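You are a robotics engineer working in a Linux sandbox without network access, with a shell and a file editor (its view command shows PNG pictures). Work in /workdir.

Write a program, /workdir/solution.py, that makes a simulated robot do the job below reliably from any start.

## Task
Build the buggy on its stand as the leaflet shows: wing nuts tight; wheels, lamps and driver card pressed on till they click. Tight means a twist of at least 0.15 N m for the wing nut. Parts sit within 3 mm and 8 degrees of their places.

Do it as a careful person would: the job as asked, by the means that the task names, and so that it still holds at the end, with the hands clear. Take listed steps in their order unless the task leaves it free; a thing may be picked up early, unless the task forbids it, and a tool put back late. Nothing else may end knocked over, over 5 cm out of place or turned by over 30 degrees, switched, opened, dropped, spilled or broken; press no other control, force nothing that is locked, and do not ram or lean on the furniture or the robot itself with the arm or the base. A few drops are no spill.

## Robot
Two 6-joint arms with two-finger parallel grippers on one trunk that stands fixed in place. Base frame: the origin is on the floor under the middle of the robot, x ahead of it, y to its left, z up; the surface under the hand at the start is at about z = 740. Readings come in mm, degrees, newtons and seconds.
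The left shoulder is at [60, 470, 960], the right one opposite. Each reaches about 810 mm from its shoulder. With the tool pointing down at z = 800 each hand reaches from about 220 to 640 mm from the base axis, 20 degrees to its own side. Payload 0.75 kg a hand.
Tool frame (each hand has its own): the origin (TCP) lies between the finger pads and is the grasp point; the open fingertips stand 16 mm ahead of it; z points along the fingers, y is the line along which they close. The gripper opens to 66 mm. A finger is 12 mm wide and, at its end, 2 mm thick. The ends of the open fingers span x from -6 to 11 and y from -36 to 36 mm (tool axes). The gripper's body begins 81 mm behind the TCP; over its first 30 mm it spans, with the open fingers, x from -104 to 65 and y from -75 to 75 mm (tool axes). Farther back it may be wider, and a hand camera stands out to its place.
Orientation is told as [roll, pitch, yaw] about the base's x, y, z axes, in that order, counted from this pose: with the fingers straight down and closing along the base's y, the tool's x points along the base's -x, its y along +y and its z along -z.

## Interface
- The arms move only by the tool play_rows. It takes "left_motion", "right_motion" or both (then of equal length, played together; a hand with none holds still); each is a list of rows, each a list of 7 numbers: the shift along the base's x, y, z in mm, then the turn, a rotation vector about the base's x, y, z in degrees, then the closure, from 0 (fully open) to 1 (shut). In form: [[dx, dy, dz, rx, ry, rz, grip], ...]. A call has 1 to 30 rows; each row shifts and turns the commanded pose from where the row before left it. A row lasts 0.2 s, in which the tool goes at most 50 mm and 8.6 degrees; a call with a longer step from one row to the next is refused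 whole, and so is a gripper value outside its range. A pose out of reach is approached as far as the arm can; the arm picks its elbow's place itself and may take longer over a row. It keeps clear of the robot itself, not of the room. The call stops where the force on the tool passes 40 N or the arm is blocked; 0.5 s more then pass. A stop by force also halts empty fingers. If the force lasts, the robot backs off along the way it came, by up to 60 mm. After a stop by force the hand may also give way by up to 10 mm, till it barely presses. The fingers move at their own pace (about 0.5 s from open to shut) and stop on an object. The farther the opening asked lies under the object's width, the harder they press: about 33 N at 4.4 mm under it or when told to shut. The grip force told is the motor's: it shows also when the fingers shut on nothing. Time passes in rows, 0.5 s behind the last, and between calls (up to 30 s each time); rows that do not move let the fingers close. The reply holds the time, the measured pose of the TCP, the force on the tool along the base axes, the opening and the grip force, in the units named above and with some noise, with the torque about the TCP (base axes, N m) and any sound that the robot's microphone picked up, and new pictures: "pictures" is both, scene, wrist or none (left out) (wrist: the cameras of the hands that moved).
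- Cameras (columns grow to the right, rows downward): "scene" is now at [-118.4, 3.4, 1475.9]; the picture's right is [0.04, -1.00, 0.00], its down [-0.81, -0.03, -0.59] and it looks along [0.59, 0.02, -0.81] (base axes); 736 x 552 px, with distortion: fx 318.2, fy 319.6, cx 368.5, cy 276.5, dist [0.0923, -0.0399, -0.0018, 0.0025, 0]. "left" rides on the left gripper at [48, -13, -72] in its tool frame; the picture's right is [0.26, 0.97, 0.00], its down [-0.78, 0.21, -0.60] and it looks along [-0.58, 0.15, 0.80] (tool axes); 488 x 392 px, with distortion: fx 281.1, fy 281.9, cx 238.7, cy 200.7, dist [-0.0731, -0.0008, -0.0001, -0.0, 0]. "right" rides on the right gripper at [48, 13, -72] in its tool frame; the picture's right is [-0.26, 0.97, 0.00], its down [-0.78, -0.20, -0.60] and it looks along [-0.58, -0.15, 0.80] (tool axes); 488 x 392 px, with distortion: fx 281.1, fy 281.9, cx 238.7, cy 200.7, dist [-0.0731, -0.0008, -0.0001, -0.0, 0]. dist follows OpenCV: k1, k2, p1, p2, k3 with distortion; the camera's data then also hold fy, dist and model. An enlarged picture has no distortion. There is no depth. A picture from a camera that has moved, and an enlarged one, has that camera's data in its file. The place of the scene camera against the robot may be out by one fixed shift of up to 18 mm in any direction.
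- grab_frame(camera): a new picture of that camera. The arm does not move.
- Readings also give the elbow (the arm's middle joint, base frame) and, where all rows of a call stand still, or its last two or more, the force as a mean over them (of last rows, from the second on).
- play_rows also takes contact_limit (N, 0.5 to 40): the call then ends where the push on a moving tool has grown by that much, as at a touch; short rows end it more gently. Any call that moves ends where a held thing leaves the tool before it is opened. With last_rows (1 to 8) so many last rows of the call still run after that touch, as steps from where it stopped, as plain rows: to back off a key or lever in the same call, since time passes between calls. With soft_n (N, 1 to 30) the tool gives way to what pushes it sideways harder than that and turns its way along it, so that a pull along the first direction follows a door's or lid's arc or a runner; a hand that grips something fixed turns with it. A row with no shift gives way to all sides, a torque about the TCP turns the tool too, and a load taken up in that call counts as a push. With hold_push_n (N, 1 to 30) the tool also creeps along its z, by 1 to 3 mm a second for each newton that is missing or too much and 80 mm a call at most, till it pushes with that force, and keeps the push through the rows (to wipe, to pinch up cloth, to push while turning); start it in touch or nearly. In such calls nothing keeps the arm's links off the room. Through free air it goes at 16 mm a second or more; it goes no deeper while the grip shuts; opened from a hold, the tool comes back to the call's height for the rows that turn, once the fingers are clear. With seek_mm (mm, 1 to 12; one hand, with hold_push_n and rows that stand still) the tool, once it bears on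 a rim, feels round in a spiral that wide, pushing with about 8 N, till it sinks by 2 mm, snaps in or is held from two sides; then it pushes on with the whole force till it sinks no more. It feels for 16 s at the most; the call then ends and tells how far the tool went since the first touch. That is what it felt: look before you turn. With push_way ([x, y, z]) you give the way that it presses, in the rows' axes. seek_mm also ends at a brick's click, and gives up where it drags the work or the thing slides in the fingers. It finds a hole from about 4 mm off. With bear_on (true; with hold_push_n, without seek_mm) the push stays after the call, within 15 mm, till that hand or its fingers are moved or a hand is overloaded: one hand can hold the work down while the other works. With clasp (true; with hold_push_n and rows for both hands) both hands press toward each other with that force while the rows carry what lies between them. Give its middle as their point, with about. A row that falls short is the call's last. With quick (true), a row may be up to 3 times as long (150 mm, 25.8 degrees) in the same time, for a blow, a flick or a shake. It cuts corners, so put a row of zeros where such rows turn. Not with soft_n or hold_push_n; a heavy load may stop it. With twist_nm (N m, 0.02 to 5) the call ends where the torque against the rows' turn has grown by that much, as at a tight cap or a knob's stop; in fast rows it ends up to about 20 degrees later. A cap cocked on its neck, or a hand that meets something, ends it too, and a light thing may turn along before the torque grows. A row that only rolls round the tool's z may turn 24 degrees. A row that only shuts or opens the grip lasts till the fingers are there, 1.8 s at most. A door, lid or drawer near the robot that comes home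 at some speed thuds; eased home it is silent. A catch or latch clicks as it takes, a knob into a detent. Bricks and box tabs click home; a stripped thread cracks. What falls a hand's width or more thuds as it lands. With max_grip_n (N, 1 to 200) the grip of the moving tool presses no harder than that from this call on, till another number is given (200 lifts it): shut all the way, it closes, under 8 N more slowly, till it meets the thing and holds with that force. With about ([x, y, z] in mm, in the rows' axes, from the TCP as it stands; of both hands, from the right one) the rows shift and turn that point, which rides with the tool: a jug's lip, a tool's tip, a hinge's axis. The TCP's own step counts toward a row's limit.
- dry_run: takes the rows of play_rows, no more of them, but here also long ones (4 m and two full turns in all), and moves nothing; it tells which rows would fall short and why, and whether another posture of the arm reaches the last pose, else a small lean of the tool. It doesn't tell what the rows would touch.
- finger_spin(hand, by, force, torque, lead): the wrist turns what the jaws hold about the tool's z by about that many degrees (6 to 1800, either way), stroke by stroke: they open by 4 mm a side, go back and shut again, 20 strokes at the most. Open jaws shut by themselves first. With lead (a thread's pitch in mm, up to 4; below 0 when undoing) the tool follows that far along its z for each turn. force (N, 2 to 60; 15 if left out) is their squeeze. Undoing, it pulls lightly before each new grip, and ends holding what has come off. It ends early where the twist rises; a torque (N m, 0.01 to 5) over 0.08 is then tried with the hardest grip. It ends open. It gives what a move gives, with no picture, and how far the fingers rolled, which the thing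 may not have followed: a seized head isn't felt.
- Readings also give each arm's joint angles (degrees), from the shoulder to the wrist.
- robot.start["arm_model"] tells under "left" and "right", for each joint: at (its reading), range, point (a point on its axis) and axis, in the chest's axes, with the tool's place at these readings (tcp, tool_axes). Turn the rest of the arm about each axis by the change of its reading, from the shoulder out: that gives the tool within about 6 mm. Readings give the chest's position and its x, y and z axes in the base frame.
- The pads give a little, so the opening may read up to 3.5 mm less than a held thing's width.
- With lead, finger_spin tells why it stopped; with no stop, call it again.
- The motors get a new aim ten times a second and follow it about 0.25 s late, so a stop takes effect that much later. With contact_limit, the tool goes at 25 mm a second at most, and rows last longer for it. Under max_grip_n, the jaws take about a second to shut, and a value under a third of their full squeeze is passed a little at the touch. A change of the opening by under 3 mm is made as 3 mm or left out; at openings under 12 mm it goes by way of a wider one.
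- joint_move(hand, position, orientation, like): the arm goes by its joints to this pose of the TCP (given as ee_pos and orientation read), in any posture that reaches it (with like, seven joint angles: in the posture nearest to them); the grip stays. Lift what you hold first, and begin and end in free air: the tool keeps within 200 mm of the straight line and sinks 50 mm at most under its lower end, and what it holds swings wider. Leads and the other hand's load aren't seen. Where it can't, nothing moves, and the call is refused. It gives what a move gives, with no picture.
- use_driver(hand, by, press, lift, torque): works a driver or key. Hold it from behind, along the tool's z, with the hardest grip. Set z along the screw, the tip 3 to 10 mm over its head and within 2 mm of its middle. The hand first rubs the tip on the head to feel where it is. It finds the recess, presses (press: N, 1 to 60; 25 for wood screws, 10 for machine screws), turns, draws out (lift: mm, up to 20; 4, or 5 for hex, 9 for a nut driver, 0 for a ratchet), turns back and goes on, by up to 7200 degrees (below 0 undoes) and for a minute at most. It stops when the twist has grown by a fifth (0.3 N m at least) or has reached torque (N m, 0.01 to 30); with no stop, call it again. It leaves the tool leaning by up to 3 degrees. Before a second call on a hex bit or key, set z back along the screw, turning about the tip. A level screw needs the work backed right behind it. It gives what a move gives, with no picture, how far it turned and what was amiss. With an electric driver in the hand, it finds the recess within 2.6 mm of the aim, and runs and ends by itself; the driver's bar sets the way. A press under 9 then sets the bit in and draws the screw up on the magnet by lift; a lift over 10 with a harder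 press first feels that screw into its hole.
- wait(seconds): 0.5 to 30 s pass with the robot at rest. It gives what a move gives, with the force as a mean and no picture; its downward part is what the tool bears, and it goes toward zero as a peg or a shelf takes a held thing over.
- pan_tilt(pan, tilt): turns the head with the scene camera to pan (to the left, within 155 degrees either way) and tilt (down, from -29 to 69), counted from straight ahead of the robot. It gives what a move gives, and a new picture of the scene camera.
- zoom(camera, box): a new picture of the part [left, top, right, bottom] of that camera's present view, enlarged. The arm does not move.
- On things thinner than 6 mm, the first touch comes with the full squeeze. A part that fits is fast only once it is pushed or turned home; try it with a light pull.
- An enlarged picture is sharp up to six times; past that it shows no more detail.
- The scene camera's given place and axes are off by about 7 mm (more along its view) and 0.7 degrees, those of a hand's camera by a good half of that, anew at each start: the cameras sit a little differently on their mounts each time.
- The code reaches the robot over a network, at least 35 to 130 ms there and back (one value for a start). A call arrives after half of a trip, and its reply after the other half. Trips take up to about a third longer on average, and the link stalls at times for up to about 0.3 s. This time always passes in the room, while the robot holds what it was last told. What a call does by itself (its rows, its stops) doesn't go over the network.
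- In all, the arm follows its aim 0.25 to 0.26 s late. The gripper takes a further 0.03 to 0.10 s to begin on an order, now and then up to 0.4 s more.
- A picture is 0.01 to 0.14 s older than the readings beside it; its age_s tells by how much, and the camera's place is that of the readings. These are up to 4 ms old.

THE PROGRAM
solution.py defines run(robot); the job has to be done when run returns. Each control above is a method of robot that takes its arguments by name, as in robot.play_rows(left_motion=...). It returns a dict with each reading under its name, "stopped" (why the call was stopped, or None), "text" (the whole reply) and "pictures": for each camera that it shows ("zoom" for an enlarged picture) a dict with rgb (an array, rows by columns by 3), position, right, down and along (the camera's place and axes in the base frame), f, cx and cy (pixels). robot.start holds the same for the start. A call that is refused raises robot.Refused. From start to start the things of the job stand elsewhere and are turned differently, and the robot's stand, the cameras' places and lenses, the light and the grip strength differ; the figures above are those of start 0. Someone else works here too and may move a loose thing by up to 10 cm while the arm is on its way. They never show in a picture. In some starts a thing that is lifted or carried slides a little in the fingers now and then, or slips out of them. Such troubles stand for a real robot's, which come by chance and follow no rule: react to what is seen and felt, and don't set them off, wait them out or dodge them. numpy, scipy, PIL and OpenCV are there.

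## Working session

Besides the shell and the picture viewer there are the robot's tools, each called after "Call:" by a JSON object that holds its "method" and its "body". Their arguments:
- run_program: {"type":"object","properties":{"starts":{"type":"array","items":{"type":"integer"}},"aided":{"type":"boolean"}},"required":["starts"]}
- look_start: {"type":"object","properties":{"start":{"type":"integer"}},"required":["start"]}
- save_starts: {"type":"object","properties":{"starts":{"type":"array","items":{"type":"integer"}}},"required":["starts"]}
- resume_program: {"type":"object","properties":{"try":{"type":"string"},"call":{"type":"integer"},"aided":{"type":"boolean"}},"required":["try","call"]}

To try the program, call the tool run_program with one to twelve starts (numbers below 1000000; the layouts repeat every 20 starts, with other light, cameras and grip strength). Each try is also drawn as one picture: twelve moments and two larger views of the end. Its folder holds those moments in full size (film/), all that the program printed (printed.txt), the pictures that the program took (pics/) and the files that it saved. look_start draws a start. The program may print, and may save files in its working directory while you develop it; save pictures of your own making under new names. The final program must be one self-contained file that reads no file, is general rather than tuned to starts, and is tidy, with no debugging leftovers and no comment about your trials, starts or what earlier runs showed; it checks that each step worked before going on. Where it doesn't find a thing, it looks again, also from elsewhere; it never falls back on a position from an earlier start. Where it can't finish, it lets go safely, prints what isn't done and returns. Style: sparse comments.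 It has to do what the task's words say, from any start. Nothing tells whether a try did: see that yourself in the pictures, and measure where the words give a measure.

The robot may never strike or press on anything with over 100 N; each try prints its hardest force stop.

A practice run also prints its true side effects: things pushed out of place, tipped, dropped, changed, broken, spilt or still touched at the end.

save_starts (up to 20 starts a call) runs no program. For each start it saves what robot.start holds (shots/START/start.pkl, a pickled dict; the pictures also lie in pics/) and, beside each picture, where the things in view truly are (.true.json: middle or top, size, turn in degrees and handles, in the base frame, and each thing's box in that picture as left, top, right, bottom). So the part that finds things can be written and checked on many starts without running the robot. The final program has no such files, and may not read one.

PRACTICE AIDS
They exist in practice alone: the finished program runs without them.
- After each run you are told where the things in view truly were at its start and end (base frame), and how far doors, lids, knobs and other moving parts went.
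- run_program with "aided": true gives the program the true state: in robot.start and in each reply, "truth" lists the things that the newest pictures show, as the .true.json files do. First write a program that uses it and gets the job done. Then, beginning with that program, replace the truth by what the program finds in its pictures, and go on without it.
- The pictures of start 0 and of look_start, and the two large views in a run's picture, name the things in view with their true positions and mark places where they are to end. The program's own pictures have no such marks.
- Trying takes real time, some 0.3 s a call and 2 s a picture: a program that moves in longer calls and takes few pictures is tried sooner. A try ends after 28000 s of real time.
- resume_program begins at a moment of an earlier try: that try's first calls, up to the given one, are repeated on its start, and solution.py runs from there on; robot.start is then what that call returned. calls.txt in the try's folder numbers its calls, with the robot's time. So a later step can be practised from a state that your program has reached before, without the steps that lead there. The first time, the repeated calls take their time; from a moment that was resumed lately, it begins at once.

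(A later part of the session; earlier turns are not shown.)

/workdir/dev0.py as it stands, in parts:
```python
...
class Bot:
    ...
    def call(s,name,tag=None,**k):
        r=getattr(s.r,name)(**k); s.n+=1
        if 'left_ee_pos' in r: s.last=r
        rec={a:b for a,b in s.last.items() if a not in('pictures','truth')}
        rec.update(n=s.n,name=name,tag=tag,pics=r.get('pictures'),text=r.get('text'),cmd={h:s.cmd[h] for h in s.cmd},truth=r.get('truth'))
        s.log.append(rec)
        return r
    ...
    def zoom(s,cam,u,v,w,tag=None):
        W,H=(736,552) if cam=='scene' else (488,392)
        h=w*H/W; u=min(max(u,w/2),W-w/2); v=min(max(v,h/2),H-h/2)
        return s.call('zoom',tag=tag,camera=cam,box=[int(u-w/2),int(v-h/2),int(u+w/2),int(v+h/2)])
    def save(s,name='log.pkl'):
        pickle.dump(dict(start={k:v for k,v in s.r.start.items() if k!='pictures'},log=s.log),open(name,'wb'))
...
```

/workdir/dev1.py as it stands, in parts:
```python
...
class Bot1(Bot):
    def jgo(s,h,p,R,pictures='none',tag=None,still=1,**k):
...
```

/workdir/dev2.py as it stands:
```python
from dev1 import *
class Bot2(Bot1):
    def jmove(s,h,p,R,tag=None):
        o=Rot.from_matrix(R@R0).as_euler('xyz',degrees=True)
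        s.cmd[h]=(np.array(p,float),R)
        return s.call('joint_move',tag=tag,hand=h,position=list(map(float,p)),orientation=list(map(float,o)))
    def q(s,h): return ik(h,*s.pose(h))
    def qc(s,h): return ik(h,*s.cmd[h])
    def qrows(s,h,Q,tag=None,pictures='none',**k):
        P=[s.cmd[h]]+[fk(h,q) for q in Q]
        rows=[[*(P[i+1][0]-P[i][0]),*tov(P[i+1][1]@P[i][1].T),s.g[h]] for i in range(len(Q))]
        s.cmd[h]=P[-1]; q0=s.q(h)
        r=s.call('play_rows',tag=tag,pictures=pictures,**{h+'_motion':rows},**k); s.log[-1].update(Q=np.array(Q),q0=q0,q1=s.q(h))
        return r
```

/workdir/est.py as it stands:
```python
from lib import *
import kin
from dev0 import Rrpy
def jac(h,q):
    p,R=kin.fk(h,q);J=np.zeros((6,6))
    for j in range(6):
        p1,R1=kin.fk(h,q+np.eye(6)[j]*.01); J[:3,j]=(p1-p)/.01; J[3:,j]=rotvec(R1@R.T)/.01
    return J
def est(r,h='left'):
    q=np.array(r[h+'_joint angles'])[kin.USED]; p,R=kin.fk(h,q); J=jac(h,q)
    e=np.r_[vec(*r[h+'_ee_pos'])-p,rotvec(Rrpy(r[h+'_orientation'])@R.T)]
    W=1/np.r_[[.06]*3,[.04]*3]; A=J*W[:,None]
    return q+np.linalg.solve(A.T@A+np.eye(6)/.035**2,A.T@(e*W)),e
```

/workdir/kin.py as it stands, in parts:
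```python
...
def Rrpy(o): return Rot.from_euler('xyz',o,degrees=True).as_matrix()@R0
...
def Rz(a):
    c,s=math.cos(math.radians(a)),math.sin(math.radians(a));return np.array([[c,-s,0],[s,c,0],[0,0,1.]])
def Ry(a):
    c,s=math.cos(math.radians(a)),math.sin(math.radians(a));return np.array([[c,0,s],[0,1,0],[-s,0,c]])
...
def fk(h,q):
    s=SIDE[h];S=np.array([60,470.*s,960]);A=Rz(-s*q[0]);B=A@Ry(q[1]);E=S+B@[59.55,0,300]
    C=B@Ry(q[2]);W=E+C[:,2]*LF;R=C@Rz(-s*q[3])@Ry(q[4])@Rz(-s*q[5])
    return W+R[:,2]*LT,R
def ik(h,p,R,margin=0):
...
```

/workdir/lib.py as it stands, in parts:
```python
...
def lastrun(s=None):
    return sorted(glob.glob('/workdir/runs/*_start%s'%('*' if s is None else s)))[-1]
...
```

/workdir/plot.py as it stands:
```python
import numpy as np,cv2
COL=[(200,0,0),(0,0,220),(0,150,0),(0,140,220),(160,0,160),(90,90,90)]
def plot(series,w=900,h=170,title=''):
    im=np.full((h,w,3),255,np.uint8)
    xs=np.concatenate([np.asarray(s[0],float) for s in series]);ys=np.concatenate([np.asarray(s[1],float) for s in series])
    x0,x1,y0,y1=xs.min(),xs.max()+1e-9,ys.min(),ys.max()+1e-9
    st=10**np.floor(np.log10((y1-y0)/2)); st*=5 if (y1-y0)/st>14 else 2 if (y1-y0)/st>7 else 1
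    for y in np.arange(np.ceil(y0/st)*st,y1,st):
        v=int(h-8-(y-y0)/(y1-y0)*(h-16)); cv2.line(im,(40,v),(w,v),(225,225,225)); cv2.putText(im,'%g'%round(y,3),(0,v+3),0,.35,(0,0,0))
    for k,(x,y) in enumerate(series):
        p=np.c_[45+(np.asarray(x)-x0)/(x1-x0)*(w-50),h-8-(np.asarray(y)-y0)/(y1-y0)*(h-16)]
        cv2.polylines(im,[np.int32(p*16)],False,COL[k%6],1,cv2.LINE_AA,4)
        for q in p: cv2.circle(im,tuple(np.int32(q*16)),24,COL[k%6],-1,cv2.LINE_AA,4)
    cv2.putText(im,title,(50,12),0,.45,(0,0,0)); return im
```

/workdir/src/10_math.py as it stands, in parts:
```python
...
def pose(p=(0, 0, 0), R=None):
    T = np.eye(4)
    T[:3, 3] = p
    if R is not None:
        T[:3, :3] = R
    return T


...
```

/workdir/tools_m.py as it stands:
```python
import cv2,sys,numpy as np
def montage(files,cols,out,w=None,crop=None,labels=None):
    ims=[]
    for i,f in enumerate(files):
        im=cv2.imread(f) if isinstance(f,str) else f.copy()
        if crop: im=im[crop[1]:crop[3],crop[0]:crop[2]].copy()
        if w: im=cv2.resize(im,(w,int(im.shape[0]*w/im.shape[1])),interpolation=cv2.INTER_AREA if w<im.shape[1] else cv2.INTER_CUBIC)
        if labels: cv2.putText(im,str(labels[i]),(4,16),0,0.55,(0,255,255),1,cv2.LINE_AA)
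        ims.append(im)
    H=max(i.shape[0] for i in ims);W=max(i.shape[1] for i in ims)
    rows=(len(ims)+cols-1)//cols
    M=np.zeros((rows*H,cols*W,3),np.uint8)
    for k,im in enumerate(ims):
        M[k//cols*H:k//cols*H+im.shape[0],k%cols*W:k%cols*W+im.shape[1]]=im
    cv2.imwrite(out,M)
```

Call:
{"method": "run_program", "body": {"starts": [2]}}

```text
start 2: the program ran to its end; ended at 107 s after 114 calls; force stops 0; side effects: none; picture: runs/011_start2/film.png
truly, at the start (base frame, mm): yellow drive motor middle [405.0, 382.0, 760.0], turned 0.0 degrees; yellow drive motor middle [535.0, 382.0, 760.0], turned 180.0 degrees; yellow drive motor middle [405.0, -82.0, 760.0], turned 0.0 degrees; yellow drive motor middle [535.0, -82.0, 760.0], turned -180.0 degrees; teal clamp bar middle [457.0, 490.0, 760.0], turned -90.0 degrees; teal clamp bar middle [509.0, 490.0, 760.0], turned -90.0 degrees; grey bumper middle [532.0, 563.0, 755.0], turned 169.0 degrees; block battery middle [372.0, -243.0, 773.0], turned -16.0 degrees; flag mast middle [580.0, -203.0, 801.0], turned -90.0 degrees; red wheel middle [363.0, 284.0, 775.0], turned 0.0 degrees; red wheel middle [453.0, 284.0, 775.0], turned -180.0 degrees; red wheel middle [363.0, 16.0, 775.0], turned 0.0 degrees; red wheel middle [453.0, 16.0, 775.0], turned 180.0 degrees; wing nut middle [349.0, 529.0, 755.0], turned 32.0 degrees; amber lamp middle [314.0, 92.0, 756.0], turned -125.0 degrees; wing nut middle [539.0, 429.0, 755.0], turned 113.0 degrees
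truly, at the end (base frame, mm): yellow drive motor middle [405.0, 382.0, 760.0], turned 0.0 degrees; yellow drive motor middle [535.0, 382.0, 760.0], turned 180.0 degrees; yellow drive motor middle [405.0, -82.0, 760.0], turned 0.0 degrees; yellow drive motor middle [535.0, -82.0, 760.0], turned -180.0 degrees; teal clamp bar middle [457.0, 490.0, 760.0], turned -90.0 degrees; teal clamp bar middle [509.0, 490.0, 760.0], turned -90.0 degrees; grey bumper middle [532.0, 563.0, 755.0], turned 169.0 degrees; block battery middle [372.0, -243.0, 773.0], turned -16.0 degrees; flag mast middle [580.0, -203.0, 801.0], turned -90.0 degrees; red wheel middle [363.0, 284.0, 775.0], turned 0.0 degrees; red wheel middle [453.0, 284.0, 775.0], turned -180.0 degrees; red wheel middle [363.0, 16.0, 775.0], turned 0.0 degrees; red wheel middle [453.0, 16.0, 775.0], turned 180.0 degrees; wing nut middle [349.0, 529.0, 755.0], turned 32.0 degrees; amber lamp middle [314.0, 92.0, 756.0], turned -125.0 degrees; wing nut middle [539.0, 429.0, 755.0], turned 113.0 degrees
```

```bash
cd /workdir && cat > t10.py <<'EOF'
from est import *
from plot import plot
L=[r for r in pickle.load(open(lastrun()+'/log.pkl','rb'))['log'] if 'Q' in r]
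q=np.array([est(r)[0] for r in L]);c=np.array([r['Q'][-1] for r in L]);x=np.arange(len(L))
montage([plot([(x,c[:,j]-c[0,j]),(x,q[:,j]-q[0,j])],1500,170,'j%d'%j) for j in range(6)],1,'tmp/a.png')
EOF
python3 t10.py
```

```text
(no output)
```

View /workdir/tmp/a.png

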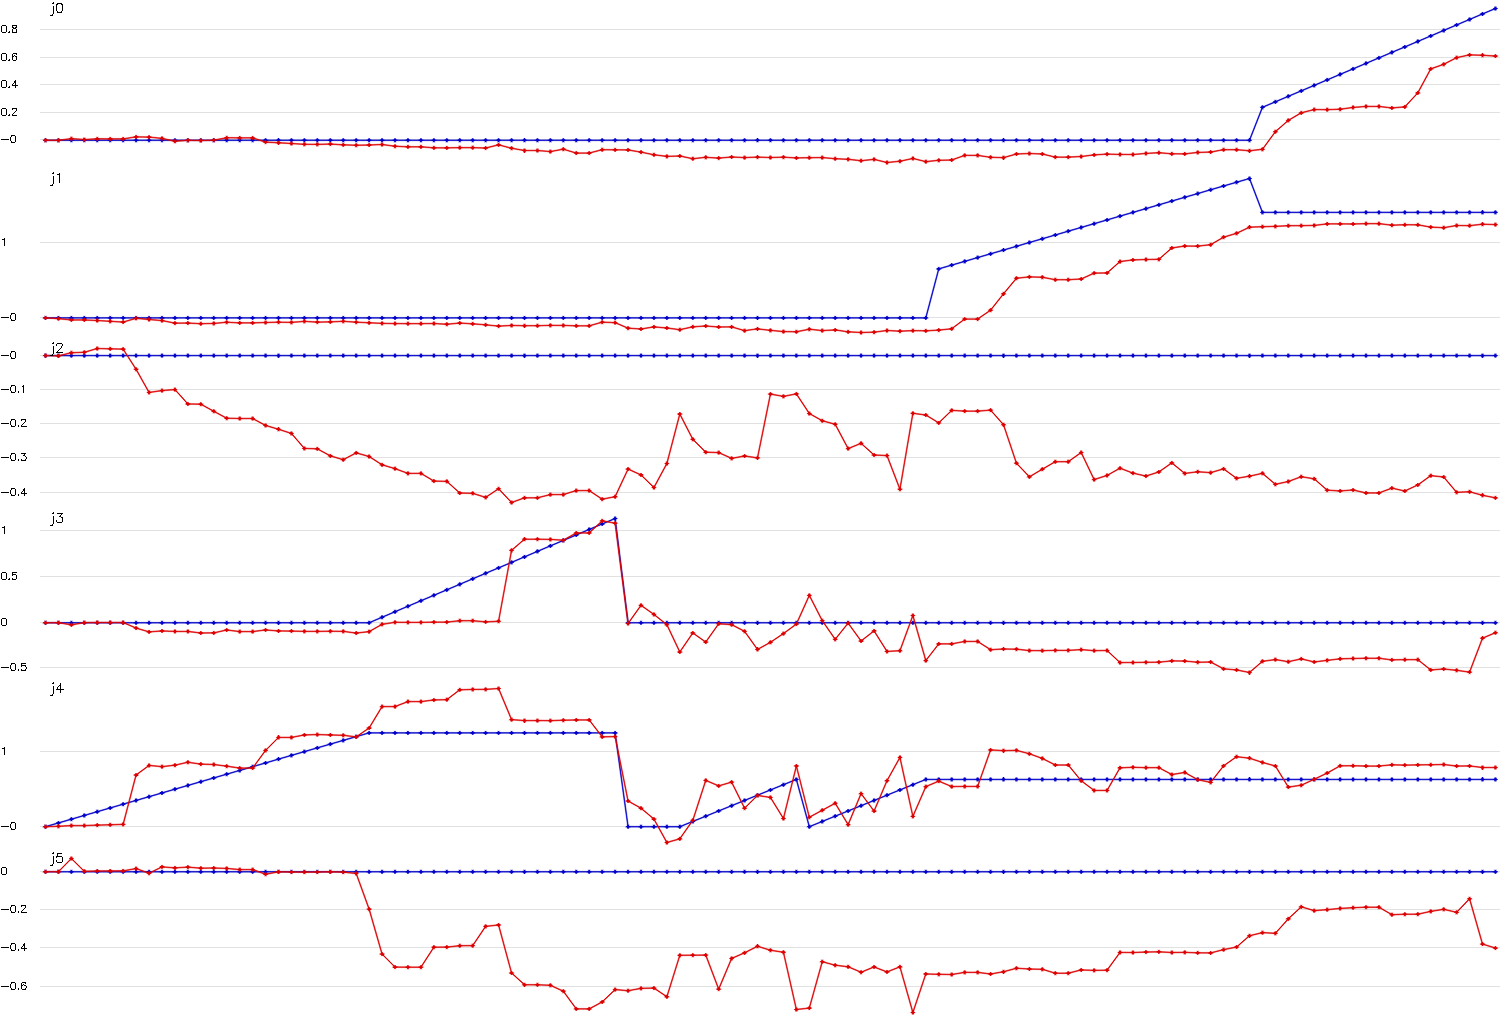

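```bash
cd /workdir && cat > t11.py <<'EOF'
from est import *
R0=DOWN
L=[r for n in('010','011') for r in pickle.load(open(glob.glob('runs/%s*'%n)[0]+'/log.pkl','rb'))['log'] if 'Q' in r]
q=np.array([est(r)[0] for r in L]);c=np.array([r['Q'][-1] for r in L])
print('none',(q-c).std(0))
def test(name,f):
    cc=np.array([kin.ik('left',*f(*kin.fk('left',a))) for a in c]); print(name,(q-cc).std(0))
rd=lambda x,s:np.round(x/s)*s
def ortho_(M):
    u,_,v=np.linalg.svd(M); return u@v
for s in(.25,.5,1):
    test('rpy%g'%s,lambda p,R:(p,Rrpy(rd(Rotation.from_matrix(R@R0).as_euler('xyz',degrees=True),s))))
test('mat',lambda p,R:(p,ortho_(rd(R,.01))))
test('quat',lambda p,R:(p,Rotation.from_quat(rd(Rotation.from_matrix(R).as_quat(),.01)).as_matrix()))
for s in(1,2): test('pos%g'%s,lambda p,R:(rd(p,s),R))
L=L[78:]
for r in L[:46]+L[45:50]+L[68:90]: 
    p,R=kin.fk('left',r['Q'][-1]); print(r['tag'],r['time'],np.array(r['left_joint angles'])[kin.USED],r['Q'][-1][[1,3,4]],np.round(r['left_contact_force']),r['left_moment'])
EOF
python3 t11.py | sed 's/  */ /g'
```

```text
none [0.13 0.23 0.19 0.24 0.21 0.23]
rpy0.25 [0.13 0.23 0.2 0.26 0.22 0.28]
rpy0.5 [0.14 0.24 0.25 0.36 0.3 0.41]
rpy1 [0.18 0.29 0.4 0.46 0.52 0.55]
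mat [0.13 0.24 0.26 0.35 0.31 0.33]
quat [0.19 0.3 0.41 0.61 0.63 0.72]
pos1 [0.13 0.24 0.22 0.24 0.23 0.23]
pos2 [0.14 0.23 0.25 0.24 0.25 0.24]
dg 4.7 [36. 29.9 84.6 7.3 43.3 21.8] [28.56 7.43 43.4 ] [ 5. -3. -2.] [-0.07, 0.07, 0.01]
a 5.4 [36. 29.9 84.6 7.3 43.3 21.8] [28.56 7.43 43.45] [ 6. -3. -2.] [0.0, 0.02, 0.04]
a 6.2 [36. 29.9 84.6 7.3 43.3 21.9] [28.56 7.43 43.5 ] [ 7. -5. -1.] [0.02, 0.1, 0.08]
a 7.0 [36. 29.9 84.6 7.3 43.3 21.8] [28.56 7.43 43.55] [ 7. -6. -2.] [-0.03, 0.08, 0.07]
a 7.7 [36. 29.9 84.6 7.3 43.3 21.8] [28.56 7.43 43.6 ] [ 4. -3. -2.] [-0.02, 0.03, -0.01]
a 8.5 [36. 29.9 84.6 7.3 43.3 21.8] [28.56 7.43 43.65] [ 4. -3. -1.] [-0.02, 0.02, 0.0]
a 9.3 [36. 29.9 84.6 7.3 43.3 21.8] [28.56 7.43 43.7 ] [ 1. -1. -1.] [0.0, 0.05, 0.05]
a 10.1 [36. 29.9 84.6 7.2 44. 21.8] [28.56 7.43 43.75] [-4. 3. -3.] [-0.11, -0.03, 0.03]
a 10.9 [36. 29.9 84.5 7.2 44.1 21.8] [28.56 7.43 43.8 ] [-4. 3. -3.] [-0.06, -0.1, 0.05]
a 11.7 [36. 29.8 84.5 7.2 44.1 21.8] [28.56 7.43 43.85] [ 0. -2. -2.] [0.01, 0.06, 0.04]
a 12.4 [36. 29.8 84.5 7.2 44.1 21.8] [28.56 7.43 43.9 ] [-1. 2. 0.] [0.0, 0.12, 0.03]
a 13.2 [36. 29.8 84.4 7.2 44.1 21.8] [28.56 7.43 43.95] [-2. 2. -1.] [0.0, 0.12, 0.0]
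a 14.0 [36. 29.8 84.4 7.2 44.1 21.8] [28.56 7.43 44. ] [-2. 1. -1.] [0.03, 0.11, 0.03]
a 14.7 [36. 29.8 84.4 7.2 44.1 21.8] [28.56 7.43 44.05] [ 0. -1. -2.] [0.03, 0.07, 0.04]
a 15.5 [36. 29.8 84.4 7.2 44.1 21.8] [28.56 7.43 44.1 ] [ 0. -0. 0.] [0.07, 0.12, 0.03]
a 16.3 [36. 29.8 84.4 7.2 44.1 21.8] [28.56 7.43 44.15] [-0. -1. -1.] [0.09, 0.11, 0.04]
a 17.0 [36. 29.8 84.4 7.2 44.1 21.8] [28.56 7.43 44.2 ] [-1. 0. 0.] [0.08, 0.13, 0.0]
a 17.9 [35.9 29.8 84.4 7.2 44.3 21.8] [28.56 7.43 44.25] [-5. 3. -1.] [-0.11, -0.03, 0.0]
a 18.7 [35.9 29.8 84.4 7.2 44.5 21.8] [28.56 7.43 44.3 ] [-3. 1. -1.] [0.02, 0.09, -0.01]
a 19.4 [35.9 29.8 84.4 7.2 44.5 21.8] [28.56 7.43 44.35] [-2. 1. -1.] [-0.01, 0.08, 0.03]
a 20.2 [35.9 29.8 84.3 7.2 44.5 21.8] [28.56 7.43 44.4 ] [-2. 2. -0.] [0.01, 0.12, -0.01]
a 21.0 [35.9 29.8 84.3 7.2 44.5 21.8] [28.56 7.43 44.45] [-3. 2. 0.] [0.0, 0.07, 0.03]
a 21.8 [35.9 29.8 84.3 7.2 44.5 21.8] [28.56 7.43 44.5 ] [-1. 1. -0.] [-0.01, 0.09, 0.05]
a 22.5 [35.9 29.8 84.3 7.2 44.5 21.8] [28.56 7.43 44.55] [-1. 0. -1.] [0.03, 0.05, 0.06]
a 23.3 [35.9 29.8 84.3 7.2 44.5 21.8] [28.56 7.43 44.6 ] [ 2. -2. -0.] [0.02, 0.15, 0.01]
a 24.2 [35.9 29.8 84.3 7.2 44.6 21.6] [28.56 7.43 44.65] [-4. 2. -1.] [-0.05, -0.08, 0.1]
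b 24.9 [35.9 29.8 84.3 7.3 44.9 21.4] [28.56 7.49 44.65] [-2. 1. 0.] [-0.01, -0.07, 0.06]
b 25.7 [35.9 29.8 84.3 7.3 44.9 21.3] [28.56 7.55 44.65] [-2. 1. -1.] [-0.01, -0.09, 0.09]
b 26.5 [35.9 29.8 84.3 7.3 45. 21.3] [28.56 7.61 44.65] [ 0. -1. -2.] [-0.03, -0.07, 0.07]
b 27.2 [35.9 29.8 84.3 7.3 45. 21.3] [28.56 7.67 44.65] [ 0. -1. -2.] [-0.06, -0.09, 0.09]
b 28.0 [35.9 29.8 84.3 7.3 45. 21.4] [28.56 7.73 44.65] [-2. 1. -1.] [0.05, -0.14, -0.16]
b 28.8 [35.9 29.8 84.3 7.3 45. 21.4] [28.56 7.79 44.65] [-2. 1. -1.] [0.02, -0.15, -0.12]
b 29.5 [35.9 29.8 84.2 7.3 45.1 21.4] [28.56 7.85 44.65] [-6. 3. -2.] [0.01, -0.16, -0.13]
b 30.3 [35.9 29.8 84.2 7.3 45.1 21.4] [28.56 7.91 44.65] [-6. 5. -1.] [0.01, -0.16, -0.12]
b 31.1 [35.9 29.8 84.2 7.3 45.1 21.5] [28.56 7.97 44.65] [-3. 3. -2.] [0.07, -0.08, -0.15]
b 31.9 [35.9 29.8 84.2 7.3 45.1 21.5] [28.56 8.03 44.65] [-3. 3. -0.] [0.05, -0.07, -0.11]
b 32.6 [35.9 29.8 84.2 8.1 44.7 21.3] [28.56 8.09 44.65] [ 3. -3. 1.] [0.1, 0.1, 0.06]
b 33.4 [35.9 29.8 84.2 8.2 44.7 21.2] [28.56 8.15 44.65] [ 4. -3. 1.] [0.1, 0.13, 0.1]
b 34.2 [35.9 29.8 84.2 8.2 44.7 21.2] [28.56 8.21 44.65] [ 3. -2. 0.] [0.12, 0.07, 0.06]
b 34.9 [35.9 29.8 84.2 8.2 44.7 21.2] [28.56 8.27 44.65] [ 2. -3. 1.] [0.12, 0.08, 0.07]
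b 35.7 [35.9 29.8 84.2 8.2 44.7 21.2] [28.56 8.33 44.65] [ 2. -2. -0.] [0.03, -0.05, 0.08]
b 36.5 [35.9 29.8 84.2 8.3 44.7 21.1] [28.56 8.39 44.65] [-2. 2. 0.] [-0.02, -0.11, 0.07]
b 37.2 [35.9 29.8 84.2 8.3 44.7 21.1] [28.56 8.45 44.65] [-2. 0. -0.] [-0.05, -0.11, 0.06]
b 38.0 [35.9 29.8 84.2 8.4 44.5 21.1] [28.56 8.51 44.65] [ 2. -2. 0.] [0.14, 0.03, -0.11]
b 38.8 [35.9 29.8 84.2 8.4 44.5 21.2] [28.56 8.57 44.65] [ 3. -2. 1.] [0.12, 0.04, -0.15]
c 40.0 [35.9 29.8 84.2 7.3 43.6 21.2] [28.56 7.43 43.4 ] [-3. 3. -0.] [-0.05, -0.09, -0.04]
c 40.0 [35.9 29.8 84.2 7.3 43.6 21.2] [28.56 7.43 43.4 ] [-3. 3. -0.] [-0.05, -0.09, -0.04]
c 41.3 [35.9 29.8 84.2 7.5 43.5 21.2] [28.56 7.43 43.4 ] [-2. 0. -0.] [-0.04, -0.07, 0.06]
c 42.4 [35.9 29.8 84.2 7.4 43.4 21.2] [28.56 7.43 43.4 ] [ 1. -0. -0.] [-0.09, -0.07, 0.0]
c 43.6 [35.8 29.8 84.3 7.3 43.1 21.2] [28.56 7.43 43.4 ] [ 6. -4. -0.] [-0.11, -0.06, -0.01]
d 44.8 [35.8 29.8 84.4 7. 43.1 21.4] [28.56 7.43 43.4 ] [ 5. -3. -0.] [0.02, -0.09, -0.04]
e 72.9 [35.8 29.7 84.4 6.9 43.8 21.3] [28.56 7.43 44.03] [ 2. -1. -1.] [-0.07, -0.08, -0.09]
f 73.7 [35.8 29.7 84.4 7.1 43.9 21.3] [29.21 7.43 44.03] [-1. 2. 2.] [0.03, -0.06, -0.01]
f 74.5 [35.8 29.7 84.4 7.1 43.8 21.3] [29.26 7.43 44.03] [-1. 2. 3.] [0.12, 0.03, -0.05]
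f 75.2 [35.8 29.9 84.4 7.1 43.8 21.3] [29.31 7.43 44.03] [-4. 3. 2.] [0.12, 0.05, -0.02]
f 76.0 [35.8 29.9 84.4 7.1 43.8 21.3] [29.36 7.43 44.03] [-4. 2. 2.] [0.04, 0.01, -0.04]
f 76.8 [35.8 30. 84.4 7. 44.3 21.3] [29.41 7.43 44.03] [-6. 6. 1.] [-0.07, -0.06, -0.04]
f 77.5 [35.8 30.2 84.4 7. 44.3 21.3] [29.46 7.43 44.03] [-9. 6. 1.] [-0.08, -0.04, -0.05]
f 78.3 [35.8 30.4 84.3 7. 44.3 21.3] [29.51 7.43 44.03] [-9. 7. 0.] [-0.06, 0.02, -0.13]
f 79.1 [35.8 30.4 84.3 7. 44.3 21.3] [29.56 7.43 44.03] [-6. 4. 1.] [0.07, 0.08, -0.09]
f 79.8 [35.8 30.4 84.3 7. 44.2 21.3] [29.61 7.43 44.03] [-5. 4. 1.] [0.05, 0.09, -0.06]
f 80.6 [35.8 30.4 84.3 7. 44.1 21.3] [29.66 7.43 44.03] [-4. 5. 3.] [0.04, 0.12, -0.11]
f 81.4 [35.8 30.4 84.3 7. 44.1 21.3] [29.71 7.43 44.03] [-4. 4. 3.] [0.08, 0.1, -0.1]
f 82.2 [35.8 30.4 84.3 7. 43.9 21.3] [29.76 7.43 44.03] [-4. 3. 2.] [0.06, 0.1, -0.09]
f 82.9 [35.8 30.5 84.3 7. 43.8 21.3] [29.81 7.43 44.03] [-2. 1. 3.] [0.07, 0.1, -0.1]
f 83.7 [35.8 30.5 84.3 7. 43.8 21.3] [29.86 7.43 44.03] [-2. 2. 2.] [0.05, 0.07, -0.1]
f 84.5 [35.9 30.6 84.3 6.9 44.1 21.4] [29.91 7.43 44.03] [-5. 4. 0.] [-0.07, -0.04, -0.09]
f 85.2 [35.9 30.7 84.3 6.9 44.1 21.4] [29.96 7.43 44.03] [-5. 3. 1.] [-0.05, -0.03, -0.03]
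f 86.0 [35.9 30.7 84.3 6.9 44.1 21.4] [30.01 7.43 44.03] [-2. 3. 2.] [0.06, 0.08, -0.06]
f 86.8 [35.9 30.7 84.3 6.9 44.1 21.4] [30.06 7.43 44.03] [-2. 2. 2.] [0.05, 0.1, -0.05]
f 87.5 [35.9 30.8 84.3 6.9 44. 21.4] [30.11 7.43 44.03] [-3. 3. 2.] [0.06, 0.09, -0.06]
f 88.3 [35.9 30.8 84.2 6.9 44. 21.4] [30.16 7.43 44.03] [-4. 2. 2.] [0.07, 0.13, -0.11]
f 89.1 [35.9 30.8 84.2 6.9 43.9 21.4] [30.21 7.43 44.03] [-2. 1. 2.] [0.06, 0.09, -0.05]
```

```bash
cd /workdir && cat > solution.py <<'EOF'
import sys,os; sys.path.insert(0,'/workdir')
from dev2 import *
def run(robot):
    b=Bot2(robot); h='left'; rng=np.random.default_rng(1)
    try:
        R=Rz(-10)@Rz(-38)@Ry(-25)@Rz(38)@R0; p=np.array([500,130,900.])
        r=b.jmove(h,p,R,tag='jm')
        rad=np.array([.79,-.61,0]); tan=np.array([.61,.79,0]); dn=np.array([0,0,-1.])
        def mv(P,tag):
            P=[b.cmd[h][0]]+list(P); b.cmd[h]=(P[-1],R)
            b.call('play_rows',tag=tag,left_motion=[[*(P[i+1]-P[i]),0,0,0,0] for i in range(len(P)-1)]); b.log[-1]['Q']=[b.qc(h)]
        for d in(tan,rad,dn):
            p=p+d*(8 if d is tan else 14); mv([p],'big')
            for k in range(22): p=p+d*.25; mv([p],'s')
        for k in range(14):
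            t=p+rng.uniform(-1,1,3); a=tan*7-rad*10-dn*15
            mv([t+a,t+a,t+a*.6,t+a*.3,t],'u')
        for k in range(14):
            t=p+rng.uniform(-1,1,3); a=tan*7-dn*22
            mv([t+a,t+a,t-dn*15,t-dn*8,t],'v')
    finally: b.save()
EOF
cat > t10.py <<'EOF'
from est import *
from plot import plot
L=[r for r in pickle.load(open(lastrun()+'/log.pkl','rb'))['log'] if 'Q' in r]
q=np.array([est(r)[0] for r in L]);c=np.array([r['Q'][-1] for r in L]);x=np.arange(len(L))
E=np.array([vec(*r['left_ee_pos'])-r['cmd']['left'][0] for r in L])@np.array([[.79,-.61,0],[.61,.79,0],[0,0,1]]).T
montage([plot([(x,q[:,j]-c[:,j])],1500,120,'j%d err'%j) for j in range(6)]+[plot([(x,E[:,j])],1500,120,'rad tan z'.split()[j]) for j in range(3)],1,'tmp/a.png')
for t in 'uv': print(t,E[[r['tag']==t for r in L]][1:].std(0),(q-c)[[r['tag']==t for r in L]][1:].std(0))
EOF
```

```text
(no output)
```

Call:
{"method": "run_program", "body": {"starts": [2]}}

```text
start 2: the program ran to its end; ended at 99 s after 98 calls; force stops 0; side effects: none; picture: runs/012_start2/film.png
truly, at the start (base frame, mm): yellow drive motor middle [405.0, 382.0, 760.0], turned 0.0 degrees; yellow drive motor middle [535.0, 382.0, 760.0], turned 180.0 degrees; yellow drive motor middle [405.0, -82.0, 760.0], turned 0.0 degrees; yellow drive motor middle [535.0, -82.0, 760.0], turned -180.0 degrees; teal clamp bar middle [457.0, 490.0, 760.0], turned -90.0 degrees; teal clamp bar middle [509.0, 490.0, 760.0], turned -90.0 degrees; grey bumper middle [532.0, 563.0, 755.0], turned 169.0 degrees; block battery middle [372.0, -243.0, 773.0], turned -16.0 degrees; flag mast middle [580.0, -203.0, 801.0], turned -90.0 degrees; red wheel middle [363.0, 284.0, 775.0], turned 0.0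 degrees; red wheel middle [453.0, 284.0, 775.0], turned -180.0 degrees; red wheel middle [363.0, 16.0, 775.0], turned 0.0 degrees; red wheel middle [453.0, 16.0, 775.0], turned 180.0 degrees; wing nut middle [349.0, 529.0, 755.0], turned 32.0 degrees; amber lamp middle [314.0, 92.0, 756.0], turned -125.0 degrees; wing nut middle [539.0, 429.0, 755.0], turned 113.0 degrees
truly, at the end (base frame, mm): yellow drive motor middle [405.0, 382.0, 760.0], turned 0.0 degrees; yellow drive motor middle [535.0, 382.0, 760.0], turned 180.0 degrees; yellow drive motor middle [405.0, -82.0, 760.0], turned 0.0 degrees; yellow drive motor middle [535.0, -82.0, 760.0], turned -180.0 degrees; teal clamp bar middle [457.0, 490.0, 760.0], turned -90.0 degrees; teal clamp bar middle [509.0, 490.0, 760.0], turned -90.0 degrees; grey bumper middle [532.0, 563.0, 755.0], turned 169.0 degrees; block battery middle [372.0, -243.0, 773.0], turned -16.0 degrees; flag mast middle [580.0, -203.0, 801.0], turned -90.0 degrees; red wheel middle [363.0, 284.0, 775.0], turned 0.0 degrees; red wheel middle [453.0, 284.0, 775.0], turned -180.0 degrees; red wheel middle [363.0, 16.0, 775.0], turned 0.0 degrees; red wheel middle [453.0, 16.0, 775.0], turned 180.0 degrees; wing nut middle [349.0, 529.0, 755.0], turned 32.0 degrees; amber lamp middle [314.0, 92.0, 756.0], turned -125.0 degrees; wing nut middle [539.0, 429.0, 755.0], turned 113.0 degrees
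```

```bash
cd /workdir && python3 t10.py
```

```text
u [0.61 0.71 0.59] [0.08 0.1  0.2  0.04 0.12 0.09]
v [0.64 0.79 1.12] [0.09 0.17 0.19 0.06 0.08 0.11]
```

View /workdir/tmp/a.png

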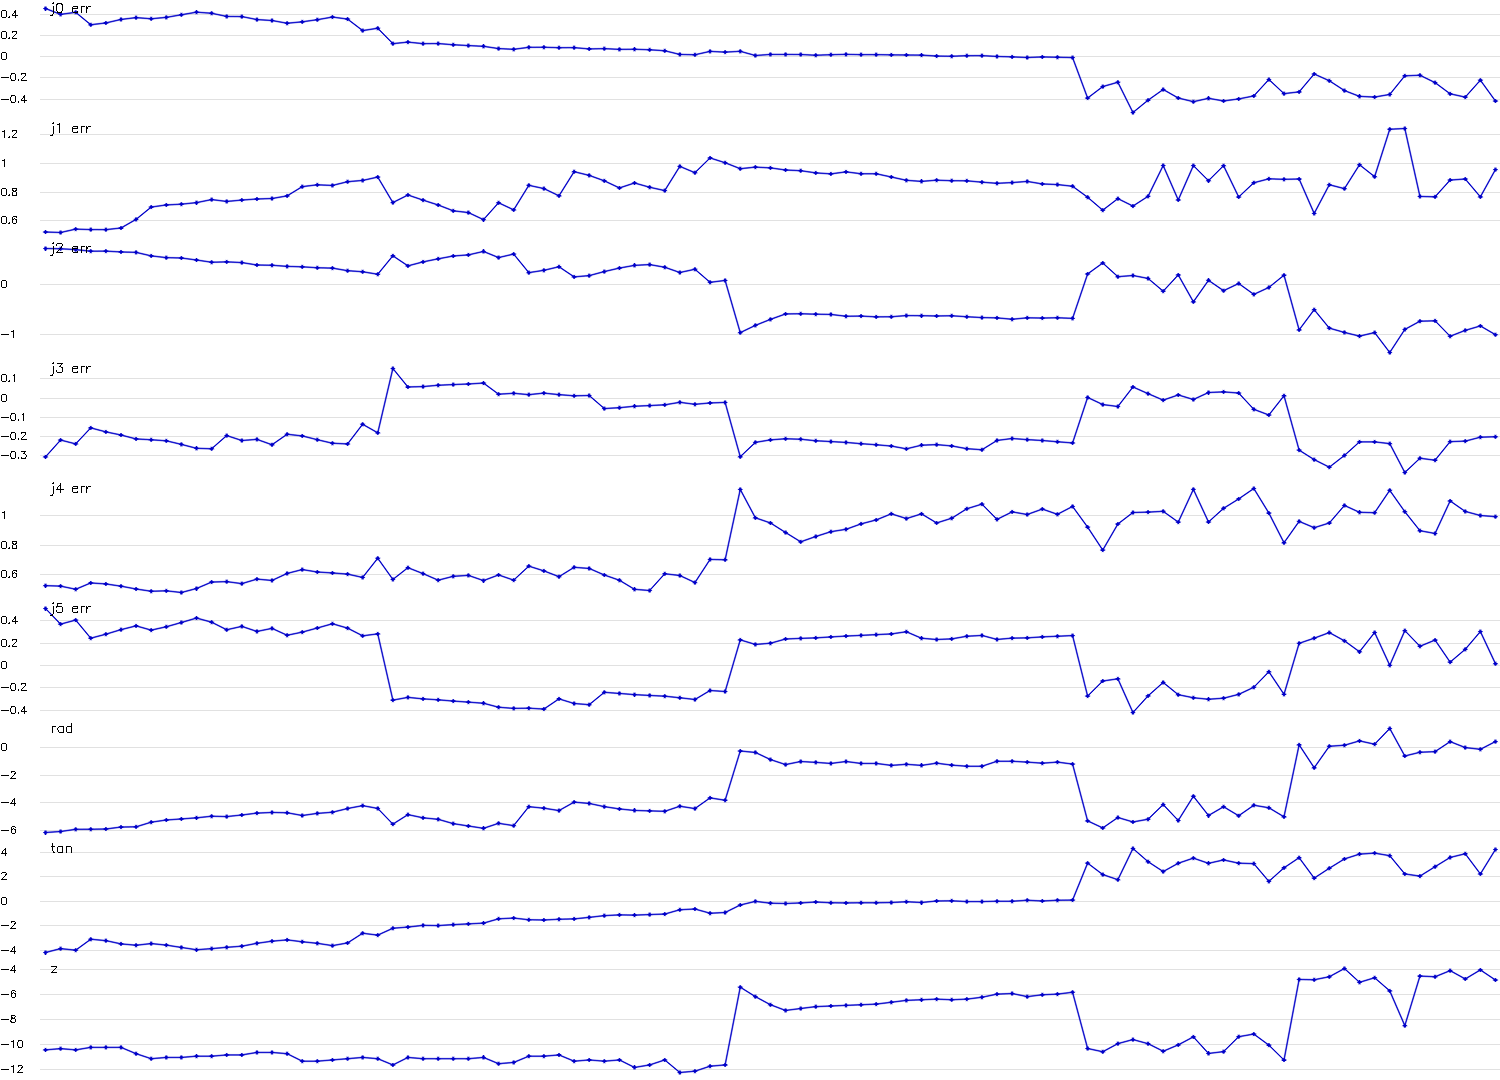

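```bash
cd /workdir
python3 - <<'EOF'
from lib import *
L=pickle.load(open('runs/008_start2/log.pkl','rb'))['log']
ims=[]
for r in L:
    if r['tag'] and r['tag'][0]=='g':
        print(r['tag'],r['left_grip_width'],r['right_grip_width'],r['left_grip_force'],r['right_grip_force'])
        if r['tag'] in('g0.00','g0.50','g0.80','g1.00'): ims+=[r['pics'][c]['rgb'][...,::-1] for c in('left','right')]
montage([cv2.convertScaleAbs(np.uint8(255*(i/255.)**.6)) for i in ims],4,'tmp/a.png')
EOF
```

```text
g0.25 50.0 50.0 0.1 0.2
g0.50 33.0 33.0 0.1 0.0
g0.70 20.1 20.1 0.1 0.0
gz 20.1 20.1 0.1 0.0
gz 20.1 20.1 0.1 0.0
g0.80 12.9 12.9 0.1 0.2
g0.85 9.9 9.9 0.0 0.1
g0.90 6.1 6.1 0.1 0.1
g0.95 3.7 3.7 0.1 0.1
g1.00 0.0 0.0 26.1 26.0
gz 0.0 0.0 26.1 26.0
gz 0.0 0.0 26.1 26.0
g0.00 66.0 66.0 0.0 0.0
```

View /workdir/tmp/a.png

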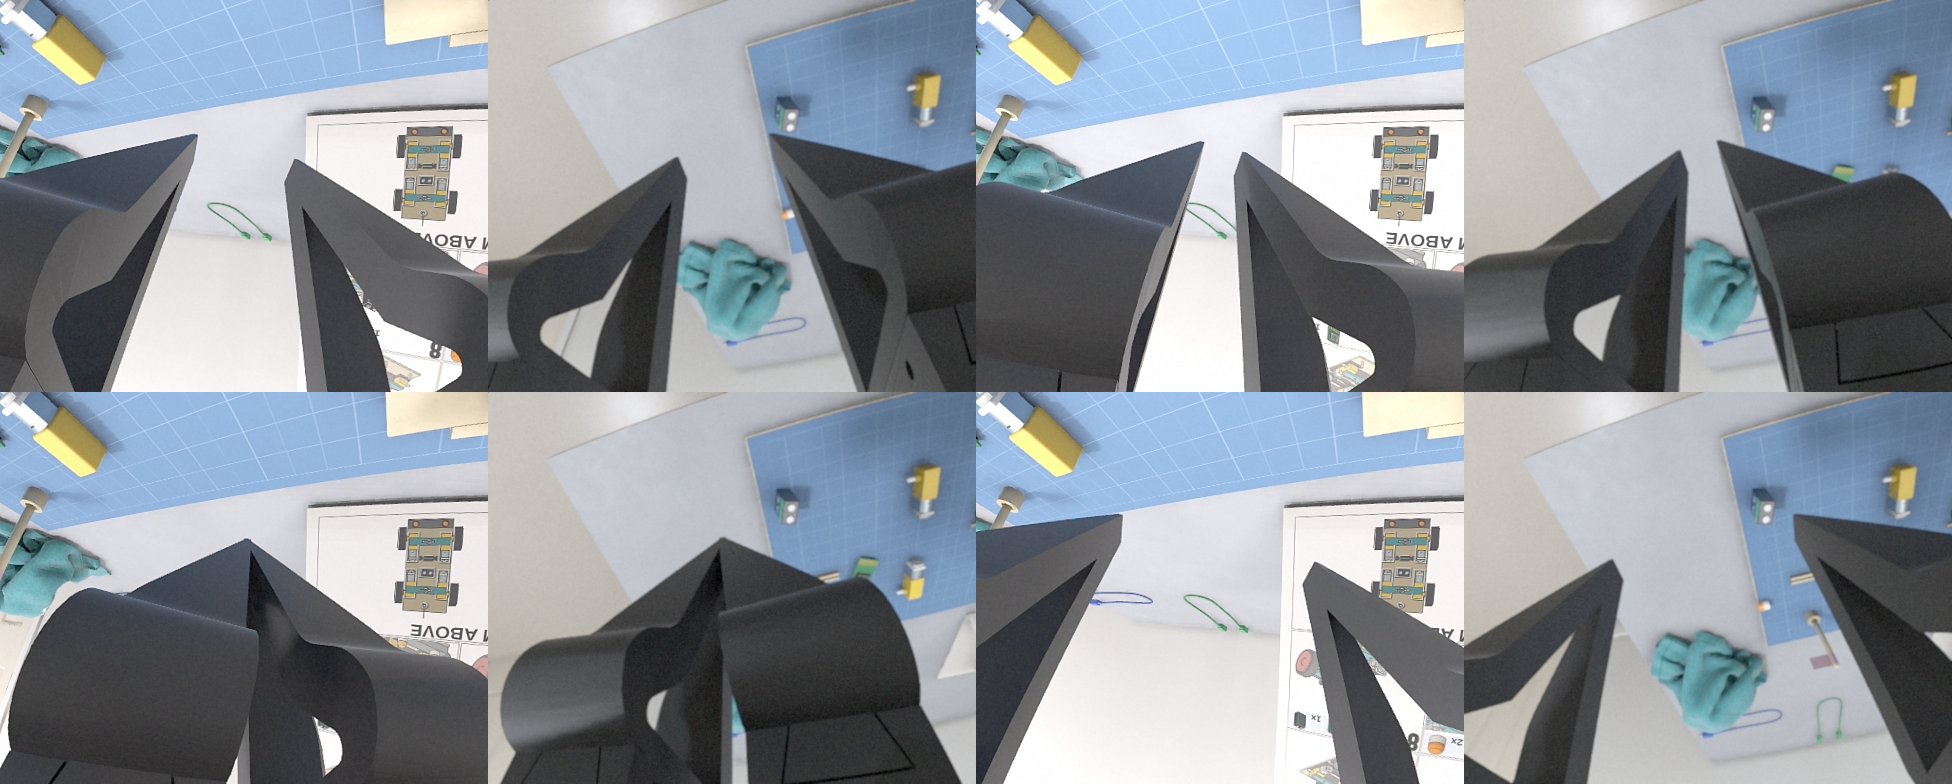

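```bash
cd /workdir && cat > solution.py <<'EOF'
import sys,os; sys.path.insert(0,'/workdir')
from dev2 import *
def run(robot):
    b=Bot2(robot); h='left'
    try:
        b.jgo('right',[300,-450,1000],ori())
        p=np.array([300,-40,1300.]); Rb=np.array([[0,0,-1.],[1,0,0],[0,-1,0]]).T
        r=b.call('pan_tilt',pan=3,tilt=22)
        first=True
        for a in (-150,-120,-90,-60,-30,0,30,60,90,120,150):
            R=Rb@Rz(a); q=ik(h,p,R,2); print(a,q)
            if q is None: continue
            if first: b.jmove(h,p,R); first=False
            b.jgo(h,p,R,still=2)
            for g in (0,.7) if a%90==0 else (0,):
                if g!=b.g[h]: b.g[h]=g; b.go(h,p,R,still=3)
                pic=r['pictures']['scene']; P,Rm=b.pose(h)
                b.zoom('scene',*px(pic,P-Rm[:,2]*90),300,tag='wide')
                if g==0: b.zoom('scene',*px(pic,P-Rm[:,2]*20),124,tag='near')
            b.g[h]=0
    finally: b.save()
EOF
```

```text
(no output)
```

Call:
{"method": "run_program", "body": {"starts": [2]}}

```text
start 2: the program ran to its end; ended at 41 s after 43 calls; force stops 0; side effects: none; picture: runs/013_start2/film.png
truly, at the start (base frame, mm): yellow drive motor middle [405.0, 382.0, 760.0], turned 0.0 degrees; yellow drive motor middle [535.0, 382.0, 760.0], turned 180.0 degrees; yellow drive motor middle [405.0, -82.0, 760.0], turned 0.0 degrees; yellow drive motor middle [535.0, -82.0, 760.0], turned -180.0 degrees; teal clamp bar middle [457.0, 490.0, 760.0], turned -90.0 degrees; teal clamp bar middle [509.0, 490.0, 760.0], turned -90.0 degrees; grey bumper middle [532.0, 563.0, 755.0], turned 169.0 degrees; block battery middle [372.0, -243.0, 773.0], turned -16.0 degrees; flag mast middle [580.0, -203.0, 801.0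], turned -90.0 degrees; red wheel middle [363.0, 284.0, 775.0], turned 0.0 degrees; red wheel middle [453.0, 284.0, 775.0], turned -180.0 degrees; red wheel middle [363.0, 16.0, 775.0], turned 0.0 degrees; red wheel middle [453.0, 16.0, 775.0], turned 180.0 degrees; wing nut middle [349.0, 529.0, 755.0], turned 32.0 degrees; amber lamp middle [314.0, 92.0, 756.0], turned -125.0 degrees; wing nut middle [539.0, 429.0, 755.0], turned 113.0 degrees
truly, at the end (base frame, mm): yellow drive motor middle [405.0, 382.0, 760.0], turned 0.0 degrees; yellow drive motor middle [535.0, 382.0, 760.0], turned 180.0 degrees; yellow drive motor middle [405.0, -82.0, 760.0], turned 0.0 degrees; yellow drive motor middle [535.0, -82.0, 760.0], turned -180.0 degrees; teal clamp bar middle [457.0, 490.0, 760.0], turned -90.0 degrees; teal clamp bar middle [509.0, 490.0, 760.0], turned -90.0 degrees; grey bumper middle [532.0, 563.0, 755.0], turned 169.0 degrees; block battery middle [372.0, -243.0, 773.0], turned -16.0 degrees; flag mast middle [580.0, -203.0, 801.0], turned -90.0 degrees; red wheel middle [363.0, 284.0, 775.0], turned 0.0 degrees; red wheel middle [453.0, 284.0, 775.0], turned -180.0 degrees; red wheel middle [453.0, 16.0, 775.0], turned 180.0 degrees; wing nut middle [349.0, 529.0, 755.0], turned 32.0 degrees; wing nut middle [539.0, 429.0, 755.0], turned 113.0 degrees; amber lamp middle [533.0, -262.0, 756.0], turned -175.0 degrees; green driver card middle [505.0, -148.0, 755.0], turned 66.0 degrees
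-150 [52.27554994  7.14362188 73.31379165 77.90413081 38.73780587 75.36267116]
-120 [52.27554994  7.14362188 73.31379165 77.90413081 38.73780587 45.36267116]
-90 [52.27554994  7.14362188 73.31379165 77.90413081 38.73780587 15.36267116]
-60 [ 52.27554994   7.14362188  73.31379165  77.90413081  38.73780587
 -14.63732884]
-30 [ 52.27554994   7.14362188  73.31379165  77.90413081  38.73780587
 -44.63732884]
0 [ 52.27554994   7.14362188  73.31379165  77.90413081  38.73780587
 -74.63732884]
30 [  52.27554994    7.14362188   73.31379165   77.90413081   38.73780587
 -104.63732884]
60 [  52.27554994    7.14362188   73.31379165   77.90413081   38.73780587
 -134.63732884]
90 [  52.27554994    7.14362188   73.31379165   77.90413081   38.73780587
 -164.63732884]
120 [ 52.27554994   7.14362188  73.31379165  77.90413081  38.73780587
 165.36267116]
150 [ 52.27554994   7.14362188  73.31379165  77.90413081  38.73780587
 135.36267116]
```

```bash
cd /workdir && python3 - <<'EOF'
from lib import *
L=pickle.load(open(lastrun()+'/log.pkl','rb'))['log']
ims=[np.uint8(255*(r['pics']['zoom']['rgb'][...,::-1]/255.)**.6) for r in L if r['tag']=='wide']
montage(ims,4,'tmp/a.png',w=490); print(len(ims))
EOF
```

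```text
14
```

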